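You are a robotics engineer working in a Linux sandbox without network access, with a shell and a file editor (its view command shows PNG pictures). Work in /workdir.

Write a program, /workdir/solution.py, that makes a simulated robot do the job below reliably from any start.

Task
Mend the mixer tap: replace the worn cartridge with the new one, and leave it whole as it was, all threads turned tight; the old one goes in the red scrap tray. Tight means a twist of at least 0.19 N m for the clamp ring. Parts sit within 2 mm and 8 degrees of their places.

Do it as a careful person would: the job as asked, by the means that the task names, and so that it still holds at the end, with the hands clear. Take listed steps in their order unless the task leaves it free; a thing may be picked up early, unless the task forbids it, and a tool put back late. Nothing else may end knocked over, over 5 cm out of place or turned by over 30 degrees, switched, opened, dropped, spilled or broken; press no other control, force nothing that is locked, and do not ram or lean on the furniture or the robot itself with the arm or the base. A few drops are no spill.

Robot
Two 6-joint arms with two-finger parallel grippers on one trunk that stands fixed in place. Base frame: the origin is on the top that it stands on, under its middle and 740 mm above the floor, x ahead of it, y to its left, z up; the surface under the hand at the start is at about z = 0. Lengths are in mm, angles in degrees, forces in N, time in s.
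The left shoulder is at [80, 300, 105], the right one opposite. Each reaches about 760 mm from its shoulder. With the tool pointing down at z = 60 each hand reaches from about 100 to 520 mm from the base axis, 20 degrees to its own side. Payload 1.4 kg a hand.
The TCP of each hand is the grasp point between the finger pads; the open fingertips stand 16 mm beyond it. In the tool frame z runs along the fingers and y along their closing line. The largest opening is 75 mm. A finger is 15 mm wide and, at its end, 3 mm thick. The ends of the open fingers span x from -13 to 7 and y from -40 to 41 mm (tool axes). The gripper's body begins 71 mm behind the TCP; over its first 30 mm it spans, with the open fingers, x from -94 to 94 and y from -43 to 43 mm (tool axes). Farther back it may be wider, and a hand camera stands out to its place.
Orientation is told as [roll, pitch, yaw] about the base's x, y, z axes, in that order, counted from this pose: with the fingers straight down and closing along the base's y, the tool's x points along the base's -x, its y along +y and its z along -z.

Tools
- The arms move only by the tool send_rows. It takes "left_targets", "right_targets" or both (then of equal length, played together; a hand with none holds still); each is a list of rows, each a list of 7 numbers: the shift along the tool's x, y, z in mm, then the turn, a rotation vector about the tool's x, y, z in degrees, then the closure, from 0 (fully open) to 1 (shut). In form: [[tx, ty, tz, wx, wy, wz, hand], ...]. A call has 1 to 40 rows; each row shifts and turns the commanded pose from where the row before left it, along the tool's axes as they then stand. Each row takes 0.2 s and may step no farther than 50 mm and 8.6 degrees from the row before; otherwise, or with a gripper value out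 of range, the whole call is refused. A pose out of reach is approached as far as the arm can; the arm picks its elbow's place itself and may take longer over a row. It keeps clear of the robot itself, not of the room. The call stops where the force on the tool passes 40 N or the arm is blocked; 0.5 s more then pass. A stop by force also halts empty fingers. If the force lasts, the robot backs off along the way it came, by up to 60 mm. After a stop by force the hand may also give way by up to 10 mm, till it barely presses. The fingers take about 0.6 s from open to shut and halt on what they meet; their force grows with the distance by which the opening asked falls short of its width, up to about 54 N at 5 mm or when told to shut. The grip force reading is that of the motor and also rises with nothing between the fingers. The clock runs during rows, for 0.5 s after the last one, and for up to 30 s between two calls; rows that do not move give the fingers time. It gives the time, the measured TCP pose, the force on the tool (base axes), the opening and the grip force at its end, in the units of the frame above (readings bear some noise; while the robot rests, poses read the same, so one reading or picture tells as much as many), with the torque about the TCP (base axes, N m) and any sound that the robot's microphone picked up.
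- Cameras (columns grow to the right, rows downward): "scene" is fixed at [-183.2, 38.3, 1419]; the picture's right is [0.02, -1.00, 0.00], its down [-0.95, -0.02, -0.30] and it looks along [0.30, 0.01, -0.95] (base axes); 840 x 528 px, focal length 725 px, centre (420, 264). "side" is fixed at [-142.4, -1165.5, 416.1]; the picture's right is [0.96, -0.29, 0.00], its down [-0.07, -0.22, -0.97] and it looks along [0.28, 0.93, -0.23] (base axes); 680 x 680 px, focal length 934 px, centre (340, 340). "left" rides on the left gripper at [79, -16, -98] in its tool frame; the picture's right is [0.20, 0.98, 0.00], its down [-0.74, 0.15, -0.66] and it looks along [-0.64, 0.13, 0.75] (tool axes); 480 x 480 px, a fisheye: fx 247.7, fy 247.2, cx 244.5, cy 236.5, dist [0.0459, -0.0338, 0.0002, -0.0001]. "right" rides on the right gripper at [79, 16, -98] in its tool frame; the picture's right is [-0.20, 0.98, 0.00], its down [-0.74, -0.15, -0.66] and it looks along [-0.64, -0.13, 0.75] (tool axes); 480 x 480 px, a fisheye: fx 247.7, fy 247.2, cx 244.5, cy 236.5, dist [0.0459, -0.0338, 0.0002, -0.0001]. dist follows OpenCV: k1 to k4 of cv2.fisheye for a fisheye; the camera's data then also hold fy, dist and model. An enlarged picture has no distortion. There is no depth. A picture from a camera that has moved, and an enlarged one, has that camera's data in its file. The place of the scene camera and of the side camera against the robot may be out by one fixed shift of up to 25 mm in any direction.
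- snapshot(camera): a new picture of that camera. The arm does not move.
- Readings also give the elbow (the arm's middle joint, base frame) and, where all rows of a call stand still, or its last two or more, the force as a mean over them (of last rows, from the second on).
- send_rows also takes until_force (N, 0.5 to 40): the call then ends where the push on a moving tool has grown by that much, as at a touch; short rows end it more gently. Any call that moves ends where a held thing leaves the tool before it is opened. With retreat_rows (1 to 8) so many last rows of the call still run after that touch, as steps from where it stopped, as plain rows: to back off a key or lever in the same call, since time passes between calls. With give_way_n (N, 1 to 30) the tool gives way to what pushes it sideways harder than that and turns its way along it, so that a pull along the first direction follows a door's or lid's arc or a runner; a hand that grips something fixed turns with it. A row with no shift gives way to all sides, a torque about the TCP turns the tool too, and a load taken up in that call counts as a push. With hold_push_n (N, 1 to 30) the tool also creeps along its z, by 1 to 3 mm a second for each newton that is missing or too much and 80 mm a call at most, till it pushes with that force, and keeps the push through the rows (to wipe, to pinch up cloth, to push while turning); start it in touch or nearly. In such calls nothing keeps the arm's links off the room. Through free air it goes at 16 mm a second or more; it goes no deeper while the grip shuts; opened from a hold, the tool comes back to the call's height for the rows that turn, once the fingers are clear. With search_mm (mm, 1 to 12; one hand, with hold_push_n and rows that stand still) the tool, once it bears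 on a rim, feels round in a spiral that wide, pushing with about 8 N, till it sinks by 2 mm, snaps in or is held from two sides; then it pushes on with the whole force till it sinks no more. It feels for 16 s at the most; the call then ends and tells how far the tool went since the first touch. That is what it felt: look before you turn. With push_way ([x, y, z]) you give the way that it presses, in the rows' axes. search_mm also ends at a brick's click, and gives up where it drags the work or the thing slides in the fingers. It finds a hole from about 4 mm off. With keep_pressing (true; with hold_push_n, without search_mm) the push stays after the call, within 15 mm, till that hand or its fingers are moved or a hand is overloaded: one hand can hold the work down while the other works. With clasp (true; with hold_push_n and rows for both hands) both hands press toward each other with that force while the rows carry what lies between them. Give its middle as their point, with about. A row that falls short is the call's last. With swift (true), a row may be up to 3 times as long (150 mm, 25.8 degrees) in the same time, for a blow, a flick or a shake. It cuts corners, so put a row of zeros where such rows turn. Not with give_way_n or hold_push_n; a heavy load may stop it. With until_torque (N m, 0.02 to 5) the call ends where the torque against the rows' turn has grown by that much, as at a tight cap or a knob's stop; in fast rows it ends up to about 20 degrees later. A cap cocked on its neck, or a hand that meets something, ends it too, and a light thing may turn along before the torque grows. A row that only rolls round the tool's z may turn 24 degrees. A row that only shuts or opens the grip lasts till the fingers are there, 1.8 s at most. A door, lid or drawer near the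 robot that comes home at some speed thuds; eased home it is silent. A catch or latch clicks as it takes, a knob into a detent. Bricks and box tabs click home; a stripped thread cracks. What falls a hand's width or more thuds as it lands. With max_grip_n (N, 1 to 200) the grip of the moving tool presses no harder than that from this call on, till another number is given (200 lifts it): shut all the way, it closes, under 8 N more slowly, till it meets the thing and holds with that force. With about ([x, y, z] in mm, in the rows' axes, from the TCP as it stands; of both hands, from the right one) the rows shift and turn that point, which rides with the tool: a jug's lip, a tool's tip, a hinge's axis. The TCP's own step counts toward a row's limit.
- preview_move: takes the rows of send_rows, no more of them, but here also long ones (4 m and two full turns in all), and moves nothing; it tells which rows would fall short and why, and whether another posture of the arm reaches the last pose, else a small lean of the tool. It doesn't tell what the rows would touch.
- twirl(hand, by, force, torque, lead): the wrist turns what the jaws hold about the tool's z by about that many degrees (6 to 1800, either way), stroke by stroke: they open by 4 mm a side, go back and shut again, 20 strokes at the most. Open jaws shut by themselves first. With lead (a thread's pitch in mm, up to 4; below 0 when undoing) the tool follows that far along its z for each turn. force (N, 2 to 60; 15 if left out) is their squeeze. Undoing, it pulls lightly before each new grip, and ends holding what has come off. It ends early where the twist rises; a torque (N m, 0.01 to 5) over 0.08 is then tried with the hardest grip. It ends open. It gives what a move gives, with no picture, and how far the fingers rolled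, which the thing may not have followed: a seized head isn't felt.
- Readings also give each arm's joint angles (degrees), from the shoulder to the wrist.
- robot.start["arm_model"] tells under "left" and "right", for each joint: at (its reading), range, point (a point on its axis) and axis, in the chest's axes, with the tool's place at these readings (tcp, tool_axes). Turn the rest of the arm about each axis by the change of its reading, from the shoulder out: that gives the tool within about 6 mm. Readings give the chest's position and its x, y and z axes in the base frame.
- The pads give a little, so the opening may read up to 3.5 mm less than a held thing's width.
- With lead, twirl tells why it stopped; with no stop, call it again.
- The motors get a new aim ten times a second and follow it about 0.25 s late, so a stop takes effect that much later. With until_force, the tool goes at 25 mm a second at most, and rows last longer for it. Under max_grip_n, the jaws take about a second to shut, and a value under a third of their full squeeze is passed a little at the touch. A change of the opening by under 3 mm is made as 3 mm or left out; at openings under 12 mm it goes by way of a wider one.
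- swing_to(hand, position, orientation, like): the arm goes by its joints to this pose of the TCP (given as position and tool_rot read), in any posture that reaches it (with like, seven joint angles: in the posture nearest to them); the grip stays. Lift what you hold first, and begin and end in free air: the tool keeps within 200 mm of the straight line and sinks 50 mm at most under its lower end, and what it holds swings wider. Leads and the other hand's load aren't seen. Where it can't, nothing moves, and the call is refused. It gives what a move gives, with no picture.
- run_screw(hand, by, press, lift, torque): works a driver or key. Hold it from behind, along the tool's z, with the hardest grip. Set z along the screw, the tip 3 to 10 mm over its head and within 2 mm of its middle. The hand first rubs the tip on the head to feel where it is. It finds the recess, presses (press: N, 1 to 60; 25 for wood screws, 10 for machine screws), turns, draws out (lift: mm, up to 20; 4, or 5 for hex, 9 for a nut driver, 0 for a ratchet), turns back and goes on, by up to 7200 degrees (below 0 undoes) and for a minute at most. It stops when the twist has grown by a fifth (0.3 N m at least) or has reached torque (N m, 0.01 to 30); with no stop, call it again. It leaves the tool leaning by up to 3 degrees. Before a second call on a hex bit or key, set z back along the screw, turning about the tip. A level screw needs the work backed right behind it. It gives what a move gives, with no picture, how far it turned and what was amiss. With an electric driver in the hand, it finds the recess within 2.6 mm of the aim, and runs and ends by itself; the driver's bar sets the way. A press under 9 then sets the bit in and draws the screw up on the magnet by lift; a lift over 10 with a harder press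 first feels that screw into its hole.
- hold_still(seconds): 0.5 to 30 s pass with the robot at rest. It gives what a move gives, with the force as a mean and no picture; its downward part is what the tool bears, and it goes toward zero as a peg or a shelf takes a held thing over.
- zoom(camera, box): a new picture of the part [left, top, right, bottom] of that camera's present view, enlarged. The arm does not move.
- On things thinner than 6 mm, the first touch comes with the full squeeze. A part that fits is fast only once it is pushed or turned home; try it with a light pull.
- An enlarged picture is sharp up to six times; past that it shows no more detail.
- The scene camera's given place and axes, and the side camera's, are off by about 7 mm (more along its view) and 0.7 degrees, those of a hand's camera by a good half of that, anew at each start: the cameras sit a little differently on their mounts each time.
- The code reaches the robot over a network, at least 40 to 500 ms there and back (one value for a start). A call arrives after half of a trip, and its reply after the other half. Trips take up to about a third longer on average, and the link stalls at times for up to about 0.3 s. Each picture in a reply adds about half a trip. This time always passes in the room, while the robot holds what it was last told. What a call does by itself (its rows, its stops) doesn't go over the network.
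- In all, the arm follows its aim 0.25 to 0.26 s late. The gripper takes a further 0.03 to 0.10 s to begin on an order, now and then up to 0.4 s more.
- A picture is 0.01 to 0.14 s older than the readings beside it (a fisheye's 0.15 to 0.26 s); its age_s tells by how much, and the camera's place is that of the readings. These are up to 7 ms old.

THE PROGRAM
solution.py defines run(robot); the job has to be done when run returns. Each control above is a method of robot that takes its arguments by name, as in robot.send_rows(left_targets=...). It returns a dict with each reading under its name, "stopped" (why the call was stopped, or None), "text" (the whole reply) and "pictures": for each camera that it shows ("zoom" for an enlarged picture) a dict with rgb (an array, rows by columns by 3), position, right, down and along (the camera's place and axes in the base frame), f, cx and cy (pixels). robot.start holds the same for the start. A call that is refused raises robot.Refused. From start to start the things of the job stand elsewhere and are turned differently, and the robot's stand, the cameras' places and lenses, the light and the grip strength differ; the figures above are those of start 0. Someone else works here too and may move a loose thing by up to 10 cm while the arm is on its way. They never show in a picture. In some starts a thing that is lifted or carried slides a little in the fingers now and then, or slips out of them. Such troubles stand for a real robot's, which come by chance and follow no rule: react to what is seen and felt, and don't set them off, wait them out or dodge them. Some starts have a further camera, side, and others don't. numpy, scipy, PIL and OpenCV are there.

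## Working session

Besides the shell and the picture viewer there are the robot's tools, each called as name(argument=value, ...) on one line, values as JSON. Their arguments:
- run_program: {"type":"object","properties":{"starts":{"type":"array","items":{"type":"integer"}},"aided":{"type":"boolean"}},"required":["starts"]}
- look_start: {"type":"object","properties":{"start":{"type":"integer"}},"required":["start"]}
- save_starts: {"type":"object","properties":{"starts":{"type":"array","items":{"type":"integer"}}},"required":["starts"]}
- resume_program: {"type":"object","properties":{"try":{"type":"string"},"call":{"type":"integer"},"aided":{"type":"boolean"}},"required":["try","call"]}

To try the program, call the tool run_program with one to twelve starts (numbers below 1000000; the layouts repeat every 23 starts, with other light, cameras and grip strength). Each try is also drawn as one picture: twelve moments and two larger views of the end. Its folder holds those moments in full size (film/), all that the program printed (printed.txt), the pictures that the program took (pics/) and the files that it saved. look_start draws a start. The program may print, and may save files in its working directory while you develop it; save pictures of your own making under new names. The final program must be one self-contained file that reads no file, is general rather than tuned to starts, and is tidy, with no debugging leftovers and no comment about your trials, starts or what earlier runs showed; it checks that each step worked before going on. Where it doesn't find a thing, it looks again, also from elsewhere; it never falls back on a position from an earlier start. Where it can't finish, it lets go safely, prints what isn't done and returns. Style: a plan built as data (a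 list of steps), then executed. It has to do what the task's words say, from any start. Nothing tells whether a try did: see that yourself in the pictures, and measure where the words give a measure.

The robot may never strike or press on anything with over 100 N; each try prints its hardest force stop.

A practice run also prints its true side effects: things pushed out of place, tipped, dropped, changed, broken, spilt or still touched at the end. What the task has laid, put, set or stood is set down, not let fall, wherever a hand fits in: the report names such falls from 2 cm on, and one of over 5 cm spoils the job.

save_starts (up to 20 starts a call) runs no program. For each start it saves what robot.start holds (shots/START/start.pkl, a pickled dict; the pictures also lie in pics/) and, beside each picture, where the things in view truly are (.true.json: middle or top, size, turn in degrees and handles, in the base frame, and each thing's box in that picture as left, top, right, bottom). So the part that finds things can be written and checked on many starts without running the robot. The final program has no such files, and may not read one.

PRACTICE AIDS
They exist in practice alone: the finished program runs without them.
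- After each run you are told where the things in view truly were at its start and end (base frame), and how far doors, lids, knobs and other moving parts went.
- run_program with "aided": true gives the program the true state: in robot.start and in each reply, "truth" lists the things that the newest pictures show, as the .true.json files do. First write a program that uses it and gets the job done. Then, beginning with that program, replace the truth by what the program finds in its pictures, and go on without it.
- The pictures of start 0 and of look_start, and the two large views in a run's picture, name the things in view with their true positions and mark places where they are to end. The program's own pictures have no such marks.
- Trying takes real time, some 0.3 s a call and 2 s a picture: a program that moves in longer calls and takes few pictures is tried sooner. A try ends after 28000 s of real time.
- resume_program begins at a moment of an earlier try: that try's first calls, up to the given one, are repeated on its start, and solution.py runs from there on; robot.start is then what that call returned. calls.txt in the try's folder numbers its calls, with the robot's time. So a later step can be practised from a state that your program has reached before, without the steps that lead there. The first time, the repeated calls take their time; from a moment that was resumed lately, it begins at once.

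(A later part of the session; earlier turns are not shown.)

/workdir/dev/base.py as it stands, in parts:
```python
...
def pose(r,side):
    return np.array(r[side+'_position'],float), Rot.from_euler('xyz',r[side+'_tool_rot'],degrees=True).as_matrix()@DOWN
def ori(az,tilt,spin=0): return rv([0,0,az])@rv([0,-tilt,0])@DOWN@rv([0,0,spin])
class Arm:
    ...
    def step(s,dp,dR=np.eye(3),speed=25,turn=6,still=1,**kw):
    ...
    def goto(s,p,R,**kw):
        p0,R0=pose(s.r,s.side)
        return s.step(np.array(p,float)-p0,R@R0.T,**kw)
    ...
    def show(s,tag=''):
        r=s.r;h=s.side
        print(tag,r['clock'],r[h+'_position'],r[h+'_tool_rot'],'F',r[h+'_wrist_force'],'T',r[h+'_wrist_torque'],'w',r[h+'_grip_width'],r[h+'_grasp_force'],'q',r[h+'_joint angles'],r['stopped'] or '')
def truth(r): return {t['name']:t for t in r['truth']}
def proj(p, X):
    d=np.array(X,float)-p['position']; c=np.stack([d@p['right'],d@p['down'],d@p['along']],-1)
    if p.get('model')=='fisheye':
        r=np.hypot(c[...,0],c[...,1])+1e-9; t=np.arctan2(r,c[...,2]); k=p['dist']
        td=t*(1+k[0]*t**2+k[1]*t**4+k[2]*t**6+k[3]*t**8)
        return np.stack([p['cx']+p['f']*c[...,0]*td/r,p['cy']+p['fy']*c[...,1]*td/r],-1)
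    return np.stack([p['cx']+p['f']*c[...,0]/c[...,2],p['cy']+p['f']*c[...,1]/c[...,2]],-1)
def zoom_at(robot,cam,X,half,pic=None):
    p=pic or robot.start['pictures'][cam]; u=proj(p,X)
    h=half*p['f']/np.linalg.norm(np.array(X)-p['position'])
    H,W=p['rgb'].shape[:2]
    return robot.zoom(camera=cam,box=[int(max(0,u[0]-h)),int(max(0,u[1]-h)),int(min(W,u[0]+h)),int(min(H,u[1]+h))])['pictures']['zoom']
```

View /workdir/v/a.png

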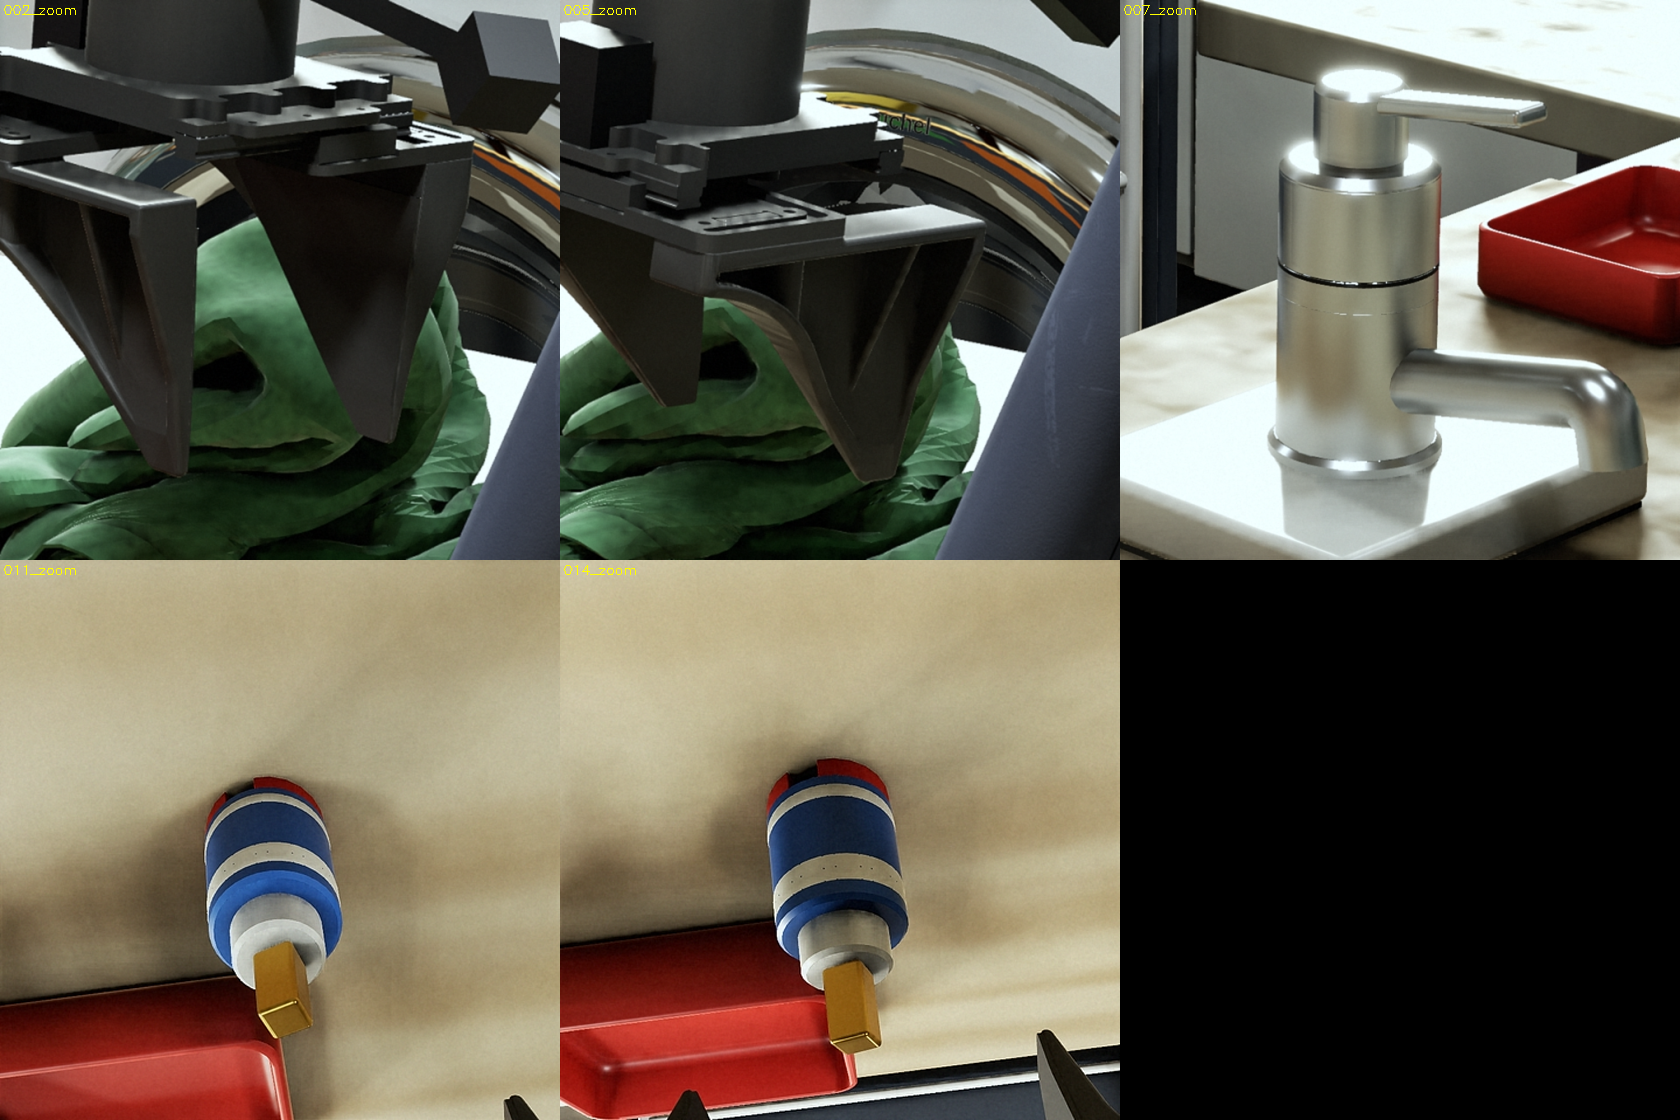

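```bash
cd /workdir; cat > dev/util.py <<'EOF'
import sys,json,cv2,numpy as np,glob,pickle
sys.path.insert(0,'/workdir/dev')
def load(f):
    p=json.load(open(f[:-4]+'.json')); p={k:(np.array(v) if isinstance(v,list) else v) for k,v in p.items()}
    p['rgb']=cv2.imread(f)[:,:,::-1].copy(); return p
def rectify(p,c,rr,z0,z1,s=7,proj=None):
    d=np.array(c[:2])-p['position'][:2]; d/=np.linalg.norm(d); e=np.array([d[1],-d[0],0])
    r,z=np.meshgrid(np.arange(-rr,rr,1/s),np.arange(z1,z0,-1/s))
    X=np.array([c[0],c[1],0])+r[...,None]*e+z[...,None]*np.array([0,0,1.])
    u=proj(p,X).astype(np.float32); im=cv2.remap(p['rgb'][:,:,::-1].copy(),u[...,0],u[...,1],cv2.INTER_CUBIC)
    ov=im.copy()
    for zz in range(int(np.ceil(z0/5)*5),int(z1),5):
        y=int(round((z1-zz)*s)); cv2.line(ov,(0,y),(im.shape[1],y),(255,0,255) if zz%10==0 else (255,255,0),1); cv2.putText(im,str(zz),(0,y),0,.4,(0,0,255),1);cv2.putText(ov,str(zz),(0,y),0,.4,(0,0,255),1)
    for x in range(-int(rr//5*5),int(rr),5):
        xx=int(round((x+rr)*s)); cv2.line(ov,(xx,0),(xx,im.shape[0]),(255,0,255) if x%10==0 else (255,255,0),1)
    return cv2.addWeighted(im,.7,ov,.3,0)
EOF
python3 -c "
import sys;sys.path.insert(0,'dev')
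from util import *;from base import proj
p=load('runs/004_start0/pics/005_zoom.png')
a=rectify(p,[370,-108],45,10,175,6,proj)
p=load('runs/004_start0/pics/006_zoom.png')
b=rectify(p,[141,-197],30,-15,67.5,12,proj)
h=min(len(a),len(b));cv2.imwrite('v/a.png',np.hstack([a[:h],b[:h]]))
"
```

```text
(no output)
```

View /workdir/v/a.png

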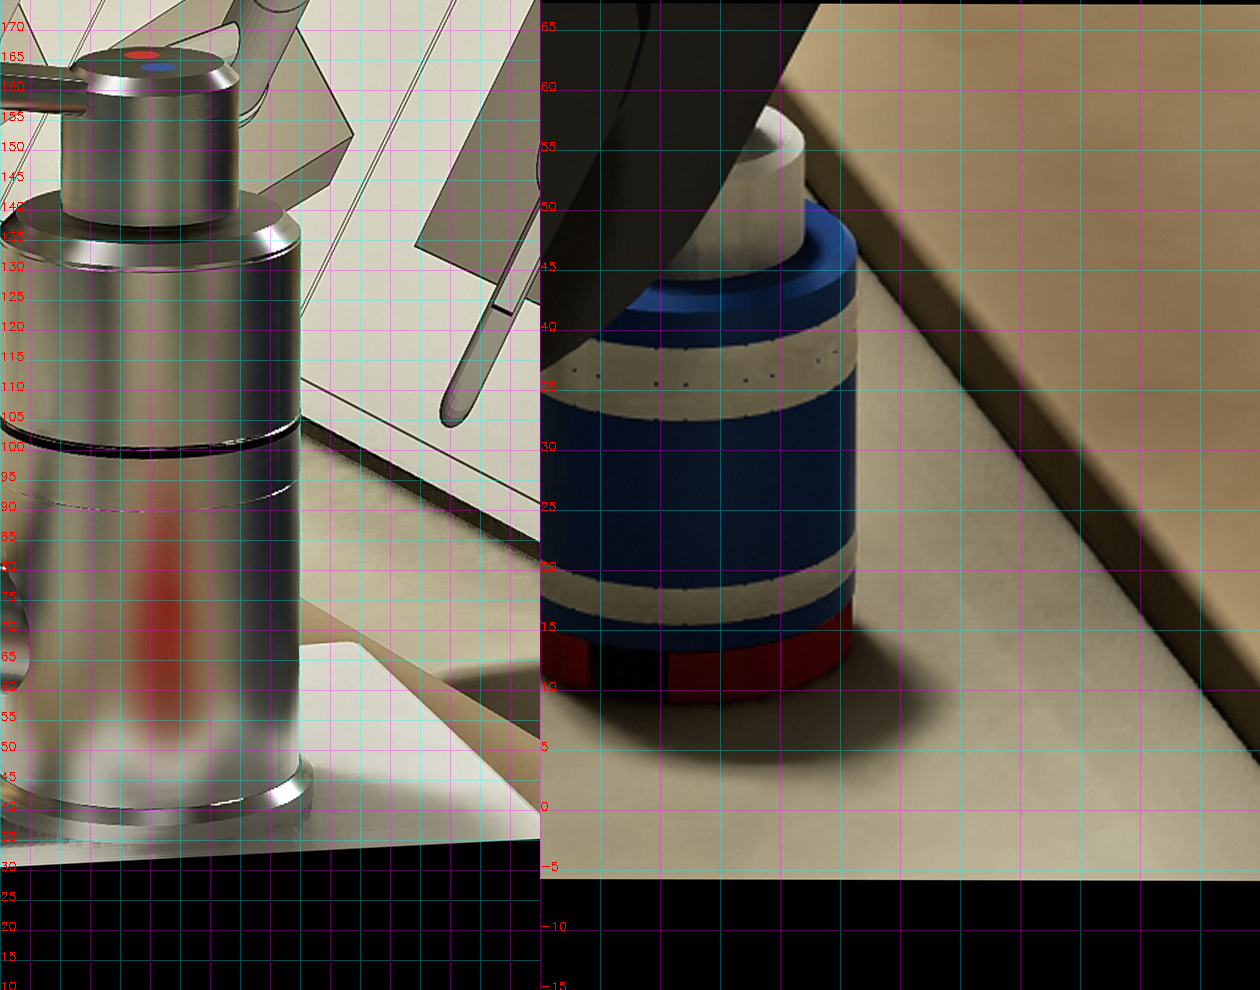

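```bash
cd /workdir; mkdir -p src; cat > src/10_geometry.py <<'EOF'
import cv2
import numpy as np
from scipy.spatial.transform import Rotation

# ---------------------------------------------------------------- poses

X, Y, Z = np.eye(3)


def unit(v):
    return v / (np.linalg.norm(v, axis=-1, keepdims=True) + 1e-12)


def turn(rotvec):
    return Rotation.from_rotvec(rotvec, degrees=True).as_matrix()


def rotvec(matrix):
    return Rotation.from_matrix(matrix).as_rotvec(degrees=True)


def wrap(angle, period=360.0):
    return (angle + period / 2) % period - period / 2


def bearing(v):
    return float(np.degrees(np.arctan2(v[1], v[0])))


def heading(angle):
    return np.array([np.cos(np.radians(angle)), np.sin(np.radians(angle)), 0.0])


class Pose:
    """A rigid placement: p in mm and R as a matrix."""

    def __init__(self, p=(0, 0, 0), R=None):
        self.p = np.array(p, float)
        self.R = np.eye(3) if R is None else np.array(R, float)

    def __mul__(self, other):
        return Pose(self.R @ other.p + self.p, self.R @ other.R)

    def __call__(self, points):
        return np.asarray(points, float) @ self.R.T + self.p

    @property
    def inv(self):
        return Pose(-self.R.T @ self.p, self.R.T)

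    @property
    def yaw(self):
        return bearing(self.R[:, 0])

    @property
    def lean(self):
        return float(np.degrees(np.arccos(np.clip(self.R[2, 2], -1, 1))))

    def shifted(self, by):
        return Pose(self.p + by, self.R)

    def nudged(self, twist):
        return Pose(self.p + twist[:3], turn(twist[3:]) @ self.R)

    def twist_to(self, other):
        return np.r_[other.p - self.p, rotvec(other.R @ self.R.T)]


def upright(p, yaw=0.0):
    return Pose(p, turn(Z * yaw))


def raised(z, yaw=0.0):
    return upright(Z * z, yaw)


EOF
cat > src/20_shapes.py <<'EOF'
# ---------------------------------------------------------------- shapes and their outlines

def stroke(a, b, pitch):
    """Points and tangents along a straight edge."""
    n = max(2, int(np.linalg.norm(b - a) / pitch))
    return a + np.outer((np.arange(n) + 0.5) / n, b - a), np.tile(unit(b - a), (n, 1))


class Lathe:
    """A turned solid: outer and inner are (radius, height) profiles from the bottom up."""

    def __init__(self, outer, inner=(), lines=(), plain=(), at=Pose()):
        self.outer, self.inner = np.array(outer, float), np.array(inner, float)
        self.circles = [c for c in (*outer, *inner, *lines) if c not in plain]
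        self.at, self.back = at, at.inv

    def edges(self, eye, pitch):
        eye, found = self.back(eye), []
        for r, z in self.circles:
            n = max(20, int(2 * np.pi * r / pitch))
            a = np.arange(n) * 2 * np.pi / n
            found.append((np.c_[r * np.cos(a), r * np.sin(a), np.full(n, z)], np.c_[-np.sin(a), np.cos(a), 0 * a]))
        for (r0, z0), (r1, z1) in zip(self.outer, self.outer[1:]):
            if z1 - z0 < 1.5:
                continue
            c = (r0 + (r1 - r0) / (z1 - z0) * (eye[2] - z0)) / (np.hypot(eye[0], eye[1]) + 1e-9)
            for side in (-1, 1) if abs(c) < 1 else ():
                out = heading(bearing(eye) + side * np.degrees(np.arccos(c)))
                found.append(stroke(out * r0 + Z * z0, out * r1 + Z * z1, pitch))
        return [(self.at(p), t @ self.at.R.T) for p, t in found]

    def holds(self, points, margin):
        q = self.back(points)
        r, z = np.hypot(q[..., 0], q[..., 1]), q[..., 2]
        inside = (z > self.outer[0, 1] - margin) & (z < self.outer[-1, 1] + margin)
        inside &= r < np.interp(z, self.outer[:, 1], self.outer[:, 0]) + margin
        if len(self.inner):
            inside &= r > np.interp(z, self.inner[:, 1], self.inner[:, 0], left=None) - margin
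        return inside


class Box:
    """A box with rounded edges; creases tells whether edges inside its outline show."""

    def __init__(self, size, at, rounding, creases=True):
        self.half, self.rounding, self.creases = np.array(size) / 2, rounding, creases
        self.at, self.back = at, at.inv

    def edges(self, eye, pitch):
        eye, core, found = self.back(eye), self.half - self.rounding, []
        for along, u, v in ((X, Y, Z), (Y, Z, X), (Z, X, Y)):
            for n1, n2 in ((u, v), (u, -v), (-u, v), (-u, -v)):
                mid = (n1 + n2) * core
                a, b = (eye - mid) @ n1, (eye - mid) @ n2
                if a * b < 0:
                    out = unit(n1 * abs(b) + n2 * abs(a))
                elif a > 0 and self.creases:
                    out = unit(n1 + n2)
                else:
                    continue
                mid = mid + out * self.rounding
                found.append(stroke(mid - along * core, mid + along * core, pitch))
        return [(self.at(p), t @ self.at.R.T) for p, t in found]

    def holds(self, points, margin):
        beyond = np.abs(self.back(points)) - (self.half - self.rounding)
        return np.linalg.norm(np.maximum(beyond, 0), axis=-1) < self.rounding + margin


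def rod(a, b, radius):
    a, b = np.array(a, float), np.array(b, float)
    length, way = np.linalg.norm(b - a), unit(b - a)
    ends = [(radius, 0), (radius, length)]
    return Lathe(ends, plain=ends, at=Pose(a, np.c_[np.cross(Y, way), Y, way]))


class Placed:
    """Shapes set at a pose."""

    def __init__(self, shapes, at):
        self.shapes, self.at, self.back = shapes, at, at.inv

    def edges(self, eye, pitch):
        eye = self.back(eye)
        return [(self.at(p), t @ self.at.R.T) for s in self.shapes for p, t in s.edges(eye, pitch)]

    def holds(self, points, margin):
        q = self.back(points)
        return np.any([s.holds(q, margin) for s in self.shapes], axis=0)


def hidden(points, eye, solid, margin):
    """Which points the solid hides from the eye."""
    steps = np.r_[0.6, 1.2, 2, 3, 4.5, np.arange(6, 40, 2.0), np.arange(40, 170, 4.0)]
    to_eye = eye - points
    steps = np.minimum(steps, np.linalg.norm(to_eye, axis=1)[:, None])
    return solid.holds(points[:, None] + unit(to_eye)[:, None] * steps[..., None], margin).any(axis=1)


EOF
cat > src/30_fit.py <<'EOF'
# ---------------------------------------------------------------- fitting shapes to pictures

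class View:
    """One picture with its camera."""
    BINS = 12

    def __init__(self, picture, shift=0.0):
        self.rgb = np.asarray(picture["rgb"])
        self.eye = np.array(picture["position"], float) + shift
        self.axes = np.array([picture[k] for k in ("right", "down", "along")], float)
        self.f = np.array([picture["f"], picture.get("fy", picture["f"])], float)
        self.centre = np.array([picture["cx"], picture["cy"]], float) - 0.5
        self.dist = np.array(picture["dist"]) if picture.get("model") == "fisheye" else None
        self.size = np.array(self.rgb.shape[1::-1])
        self.smooth = cv2.GaussianBlur(self.rgb.astype(np.float32), (0, 0), 0.8)
        self._gaps = None

    def _bend(self, angle):
        return angle * (1 + sum(k * angle ** (2 * i + 2) for i, k in enumerate(self.dist)))

    def pixel(self, points):
        c = (np.asarray(points, float) - self.eye) @ self.axes.T
        if self.dist is None:
            return self.centre + self.f * c[..., :2] / np.maximum(c[..., 2:], 1e-3)
        r = np.linalg.norm(c[..., :2], axis=-1, keepdims=True) + 1e-9
        return self.centre + self.f * c[..., :2] / r * self._bend(np.arctan2(r, c[..., 2:]))

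    def ray(self, pixels):
        q = (np.asarray(pixels, float) - self.centre) / self.f
        if self.dist is not None:
            r = np.linalg.norm(q, axis=-1, keepdims=True) + 1e-9
            angles = np.linspace(0, 1.4, 400)
            q = q / r * np.tan(np.interp(r, self._bend(angles), angles))
        return unit(np.concatenate([q, np.ones_like(q[..., :1])], axis=-1) @ self.axes)

    def on_level(self, pixels, z):
        ray = self.ray(pixels)
        return self.eye + ray * (z - self.eye[2]) / np.minimum(ray[..., 2:], -1e-3)

    def shows(self, pixels, border=3):
        inside = ((pixels > border) & (pixels < self.size - 1 - border)).all(axis=-1)
        if self.dist is not None:
            inside &= np.linalg.norm(pixels - self.centre, axis=-1) < 1.06 * self.f[0]
        return inside

    def colours(self, pixels):
        u = np.asarray(pixels, np.float32).reshape(-1, pixels.shape[-2], 2)
        found = cv2.remap(self.smooth, u[..., 0], u[..., 1], cv2.INTER_CUBIC, borderMode=cv2.BORDER_REPLICATE)
        return found.reshape(*pixels.shape[:-1], 3)

    def scale(self, point):
        """Pixels per mm at a point."""
        ray = unit(point - self.eye)
        a = unit(np.cross(ray, self.axes[0]))
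        ends = self.pixel(np.array([point + a, point + np.cross(ray, a)])) - self.pixel(point)
        return float(np.linalg.norm(ends, axis=1).mean())

    @property
    def gaps(self):
        """For each edge direction, every pixel's distance to the nearest such edge."""
        if self._gaps is None:
            soft = cv2.GaussianBlur(self.smooth, (0, 0), 0.7)
            gx, gy = (cv2.Scharr(soft, cv2.CV_32F, a, 1 - a) / 32 for a in (1, 0))
            xx, yy, xy = (gx * gx).sum(2), (gy * gy).sum(2), (gx * gy).sum(2)
            strength = np.sqrt((xx + yy + np.hypot(xx - yy, 2 * xy)) / 2)
            angle = np.arctan2(2 * xy, xx - yy) / 2
            self.faint = max(2.5, 2.5 * float(np.percentile(strength[self.rgb.max(2) > 25], 35)))
            dx, dy = ((16 * strength * f(angle)).astype(np.int16) for f in (np.cos, np.sin))
            edge = cv2.Canny(dx, dy, 16 * self.faint, 32 * self.faint, L2gradient=True) > 0
            self._gaps = np.array([
                cv2.distanceTransform((~(edge & (np.abs(wrap(np.degrees(angle) - 180 * k / self.BINS, 180)) < 18)))
                                      .astype(np.uint8), cv2.DIST_L2, 3) for k in range(self.BINS)])
        return self._gaps


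class Outline:
    """The visible edge points of a placed model in one view, and how they move with its pose."""

    def __init__(self, view, shapes, pose, screens, spacing):
        model = Placed(shapes, pose)
        self.view, self.scale = view, view.scale(pose.p)
        parts = [(p, t, np.full(len(p), i)) for i, shape in enumerate(shapes)
                 for p, t in Placed([shape], pose).edges(view.eye, max(0.6, spacing / self.scale))]
        points, tangents, part = (np.concatenate(a) for a in zip(*parts))
        keep = view.shows(view.pixel(points))
        keep[keep] = ~hidden(points[keep], view.eye, model, -0.12)
        for screen in screens:
            keep[keep] = ~hidden(points[keep], view.eye, screen, 0.8)
        self.points, self.part = points[keep], part[keep]
        self.at = view.pixel(self.points)
        rate = np.stack([(view.pixel(self.points + 0.01 * e) - self.at) / 0.01 for e in (X, Y, Z)], axis=-1)
        along = unit(np.einsum("nij,nj->ni", rate, tangents[keep]))
        self.normal = np.c_[-along[:, 1], along[:, 0]]
        spin = np.stack([np.cross(e, self.points - pose.p) for e in (X, Y, Z)], axis=-1) * np.pi / 180
        self.rate = np.concatenate([rate, rate @ spin], axis=-1)
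        self.across = np.einsum("ni,nij->nj", self.normal, self.rate)

    def gaps(self, twists):
        """Distance of each point from a like edge, for each of many twists."""
        bins = np.round(np.arctan2(self.normal[:, 1], self.normal[:, 0]) / np.pi * View.BINS).astype(int) % View.BINS
        u, v = (np.clip(self.at[:, k] + twists @ self.rate[:, k].T + 0.5, 0, self.view.size[k] - 1).astype(int)
                for k in (0, 1))
        return self.view.gaps[bins, v, u]

    def offsets(self, reach):
        """How far along its normal the nearest edge lies from each point (nan for none)."""
        if not len(self.at):
            return np.zeros(0)
        steps = np.arange(-reach - 1, reach + 1.01, 0.5)
        along = np.c_[self.normal[:, 1], -self.normal[:, 0]]
        line = self.at[:, None] + self.normal[:, None] * steps[:, None]
        profile = np.mean([self.view.colours(line + k * along[:, None]) for k in (-1.3, 0, 1.3)], axis=0)
        slope = np.linalg.norm(profile[:, 2:] - profile[:, :-2], axis=-1)
        a, b, c = slope[:, :-2], slope[:, 1:-1], slope[:, 2:]
        self.view.gaps
        peak = (b >= a) & (b > c) & (b > self.view.faint)
        where = steps[2:-2] + 0.25 * (a - c) / np.minimum(a - 2 * b + c, -1e-6)
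        merit = np.where(peak, np.sqrt(b) * np.exp(-(where / reach) ** 2 * 2), 0)
        best = merit.argmax(axis=1)
        rows = np.arange(len(best))
        return np.where(merit[rows, best] > 0, where[rows, best], np.nan)


def doubt(pose, shift, lean=0.0, spin=0.0, sway=0.0, pivot=None, axes=np.eye(3)):
    """Covariance of a pose: shift and lean along and about the axes, spin about its own z, sway about a pivot."""
    spread = np.zeros((6, 10))
    spread[:3, :3] = axes * shift
    spread[3:, 3:6] = axes * lean
    spread[3:, 6] = pose.R[:, 2] * spin
    if sway:
        spread[3:, 7:] = np.eye(3) * sway
        spread[:3, 7:] = np.cross(np.eye(3), pose.p - pivot).T * np.radians(sway)
    return spread @ spread.T + 1e-6 * np.eye(6)


class Fit:
    """A pose found in pictures, with the share of its edges that were seen (all, and shape by shape)."""

    def __init__(self, pose, cov, outlines, count):
        self.pose, self.cov, self.outlines = pose, cov, outlines
        met = np.concatenate([np.abs(o.offsets(3)) < max(1.0, 0.22 * o.scale) for o in outlines])
        part = np.concatenate([o.part for o in outlines])
        self.points = len(met)
        self.share = float(met.sum() / (len(met) + 5))
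        self.shares = [float(met[part == i].sum() / ((part == i).sum() + 1)) for i in range(count)]


def search_pose(views, shapes, pose, cov, screens, rng):
    """Cross-entropy search for the pose whose outline lies on the pictures' edges."""
    centre, weight = pose, np.linalg.inv(cov)
    mean, spread = np.zeros(6), cov
    for stage in range(12):
        if stage % 4 == 0:
            anchor = mean
            outlines = [Outline(v, shapes, centre.nudged(anchor), screens, 9) for v in views]
            outlines = [o for o in outlines if len(o.at)]
            if not outlines:
                return pose
        twists = mean + rng.standard_normal((900 if stage else 3000, 6)) @ np.linalg.cholesky(spread).T
        merit = -0.5 * np.einsum("ni,ij,nj->n", twists, weight, twists)
        for o in outlines:
            blur = max(1.2, 0.45 * np.sqrt(np.einsum("ni,ij,nj->", o.across, spread, o.across) / len(o.at)))
            merit += 0.6 * (1 / (1 + (o.gaps(twists - anchor) / blur) ** 2)).sum(axis=1)
        elite = twists[np.argsort(-merit)[:70]]
        mean = elite.mean(axis=0)
        spread = 0.8 * np.cov(elite.T) + 0.2 * spread
    return centre.nudged(mean)


def refine_pose(views, shapes, pose, expected, cov, screens):
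    """Robust least squares on the edges nearest to the outline."""
    weight = np.linalg.inv(cov)
    for reach in (4, 3, 2.5):
        outlines = [Outline(v, shapes, pose, screens, 5) for v in views]
        across = np.concatenate([o.across for o in outlines])
        miss = np.concatenate([o.offsets(reach) for o in outlines])
        noise = np.concatenate([np.full(len(o.at), max(0.5, 0.1 * o.scale)) for o in outlines])
        seen = np.isfinite(miss)
        across, miss, noise, twist = across[seen], miss[seen], noise[seen], np.zeros(6)
        for _ in range(6):
            trust = 0.15 / (noise ** 2 + ((miss - across @ twist) * 2.5 / reach) ** 2)
            normal = across.T @ (across * trust[:, None]) + weight
            twist = np.linalg.solve(normal, across.T @ (miss * trust) + weight @ pose.twist_to(expected))
        pose = pose.nudged(twist)
    return Fit(pose, np.linalg.inv(normal), [Outline(v, shapes, pose, screens, 5) for v in views], len(shapes))


def fit_pose(views, shapes, expected, cov, screens=(), tries=2):
    rng = np.random.default_rng(0)
    starts = [expected] + [search_pose(views, shapes, expected, cov, screens, rng) for _ in range(tries)]
    return max((refine_pose(views, shapes, s, expected, cov, screens) for s in starts), key=lambda f: f.share)


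EOF
cat > src/25_parts.py <<'EOF'
# ---------------------------------------------------------------- the parts (mm; z up from each part's foot)
# The tap's x runs along its spout, the lever's along its blade, the cartridge's toward its notch.

BLOCK = Box((124, 150, 24), raised(12), 3.0, creases=False)
BARREL = Lathe([(28, 24), (28, 26), (25.5, 28), (25.5, 87), (24.5, 88)], plain=[(24.5, 88)])
SPOUT = rod((20, 0, 52), (88, 0, 62), 11)
SPOUT_END = rod((106, 0, 36), (106, 0, 62), 11)
DOME = [Lathe([(25.5, 0), (25.5, 30), (22, 33)], inner=[(23, 0), (23, 30), (12, 30.01), (12, 33)],
              plain=[(23, 0), (23, 30)])]
LEVER = [Lathe([(15, 0), (15, 22.5), (13, 25)]),
         Box((60, 16, 7), Pose((40, 0, 24), turn(Y * -7)), 1.5, creases=False)]
CARTRIDGE = [Lathe([(14, 0), (14, 4.5), (14.5, 4.51), (14.5, 33), (13.3, 34), (10, 34.01), (10, 41), (9, 42)],
                   lines=[(14.5, 6.5), (14.5, 9.5), (14.5, 23.7), (14.5, 29.7)], plain=[(14, 4.5)]),
             Box((9, 9, 20), raised(50), 0.7)]


EOF
cat >> dev/util.py <<'EOF'
def src(*names):
    g={}
    for f in sorted(glob.glob('/workdir/src/*.py')):
        exec(compile(open(f).read(),f,'exec'),g)
    return g
def draw(o,up=2,crop=True):
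    im=cv2.resize(o.view.rgb[:,:,::-1],None,fx=up,fy=up,interpolation=cv2.INTER_CUBIC)
    off=o.offsets(3)
    for u,d in zip(o.at,off):
        c=(0,255,0) if abs(d)<max(1,.22*o.scale) else (0,0,255)
        cv2.circle(im,tuple(int(x) for x in np.round(((u+.5)*up-.5)*8)),8,c,-1,cv2.LINE_AA,3)
    return im
def tile(I,cols,out):
    H=max(i.shape[0] for i in I);W=max(i.shape[1] for i in I)
    I=[np.pad(i,((0,H-i.shape[0]),(0,W-i.shape[1]),(0,0))) for i in I]
    while len(I)%cols: I.append(I[0]*0)
    cv2.imwrite(out,np.vstack([np.hstack(I[j:j+cols]) for j in range(0,len(I),cols)]))
np.set_printoptions(precision=2,suppress=True,linewidth=160)
EOF
cat > dev/t1.py <<'EOF'
from util import *; import time
globals().update(src())
V=[View(load(f'runs/005_start6/pics/{n}.png')) for n in ('006_right','007_zoom','008_zoom')]
shapes=[BLOCK,BARREL,SPOUT,SPOUT_END,Placed(DOME,raised(88)),Placed(LEVER,raised(122))]
P=upright([305,-83,8],178)
t=time.time()
f=fit_pose(V[:1],shapes,P,doubt(P,5,spin=3,sway=3,pivot=V[0].eye)); print(time.time()-t,f.share,f.shares,P.twist_to(f.pose))
f=fit_pose(V,shapes,f.pose,doubt(P,2,spin=1,sway=.5,pivot=V[0].eye)); print(time.time()-t,f.share,f.shares,P.twist_to(f.pose))
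tile([draw(o) for o in f.outlines[1:]],2,'v/a.png')
EOF
python3 dev/t1.py
```

```text
0.3632075786590576 0.7236363636363636 [0.7540983606557377, 0.7727272727272727, 0.5, 0.2, 0.8723404255319149, 0.6575342465753424] [11.57  4.54 -0.65 -0.15 -0.75 -0.66]
1.4912488460540771 0.6751543209876543 [0.8863636363636364, 0.7303370786516854, 0.4166666666666667, 0.15789473684210525, 0.7323529411764705, 0.5678160919540229] [10.57  4.52  0.07 -0.06 -0.62 -0.52]
```

View /workdir/v/a.png

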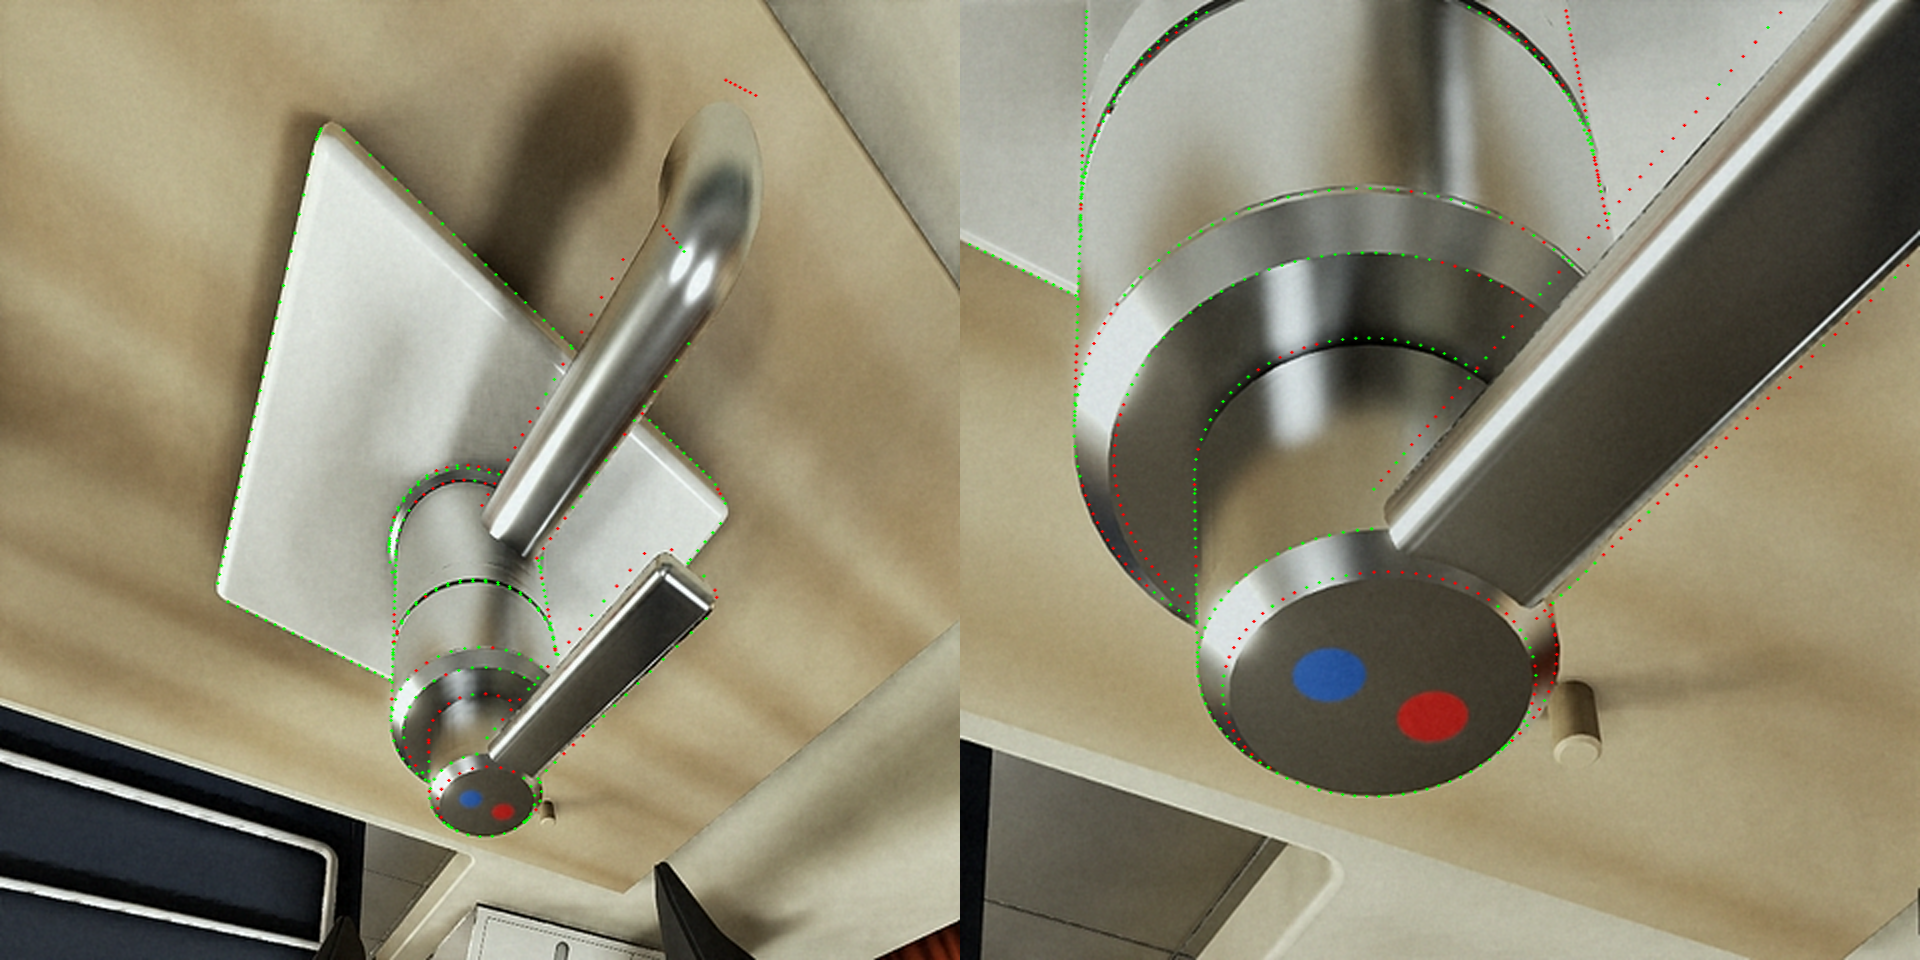

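```bash
cd /workdir; cat > dev/e3.py <<'EOF'
def run(robot):
    T=truth(robot.start); c=np.array(T['dome cover']['centre']); n=np.array(T['new cartridge']['centre'])
    log=[]
    for side,sg in (('left',1),('right',-1)):
        a=Arm(robot,side)
        a.goto([230,sg*330,150],ori(0,0)); 
        for g in (0,.45):
            a.g=g; a.step(np.zeros(3),still=4); a.show()
            p=robot.zoom(camera=side,box=[130,165,370,320])['pictures']['zoom']
            log.append(('finger',side,{k:v for k,v in a.r.items() if k not in('pictures','truth')},p))
    a.g=0
    a.goto([230,-330,200],ori(0,20))
    az=a.az(c)
    for spin,tilt,z in ((0,20,195),(45,15,190),(-45,15,190)):
        a.goto([c[0],c[1],z],ori(az,tilt,spin)); a.show()
        p=robot.snapshot(camera='right')['pictures']['right']
        p1=zoom_at(robot,'right',[c[0],c[1],60],110,p); p2=zoom_at(robot,'right',[c[0],c[1],130],40,p)
        log.append(('tap','right',{k:v for k,v in a.r.items() if k not in('pictures','truth')},[p,p1,p2],T))
    a.goto([n[0],n[1],195],ori(a.az(n),20))
    a.goto([n[0],n[1],105],ori(a.az(n),20))
    p=robot.snapshot(camera='right')['pictures']['right']
    log.append(('cart','right',{k:v for k,v in a.r.items() if k not in('pictures','truth')},[p,zoom_at(robot,'right',n,50,p)],T))
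    pickle.dump(log,open('log.pkl','wb'))
EOF
cat dev/base.py dev/e3.py > solution.py
```

```text
(no output)
```

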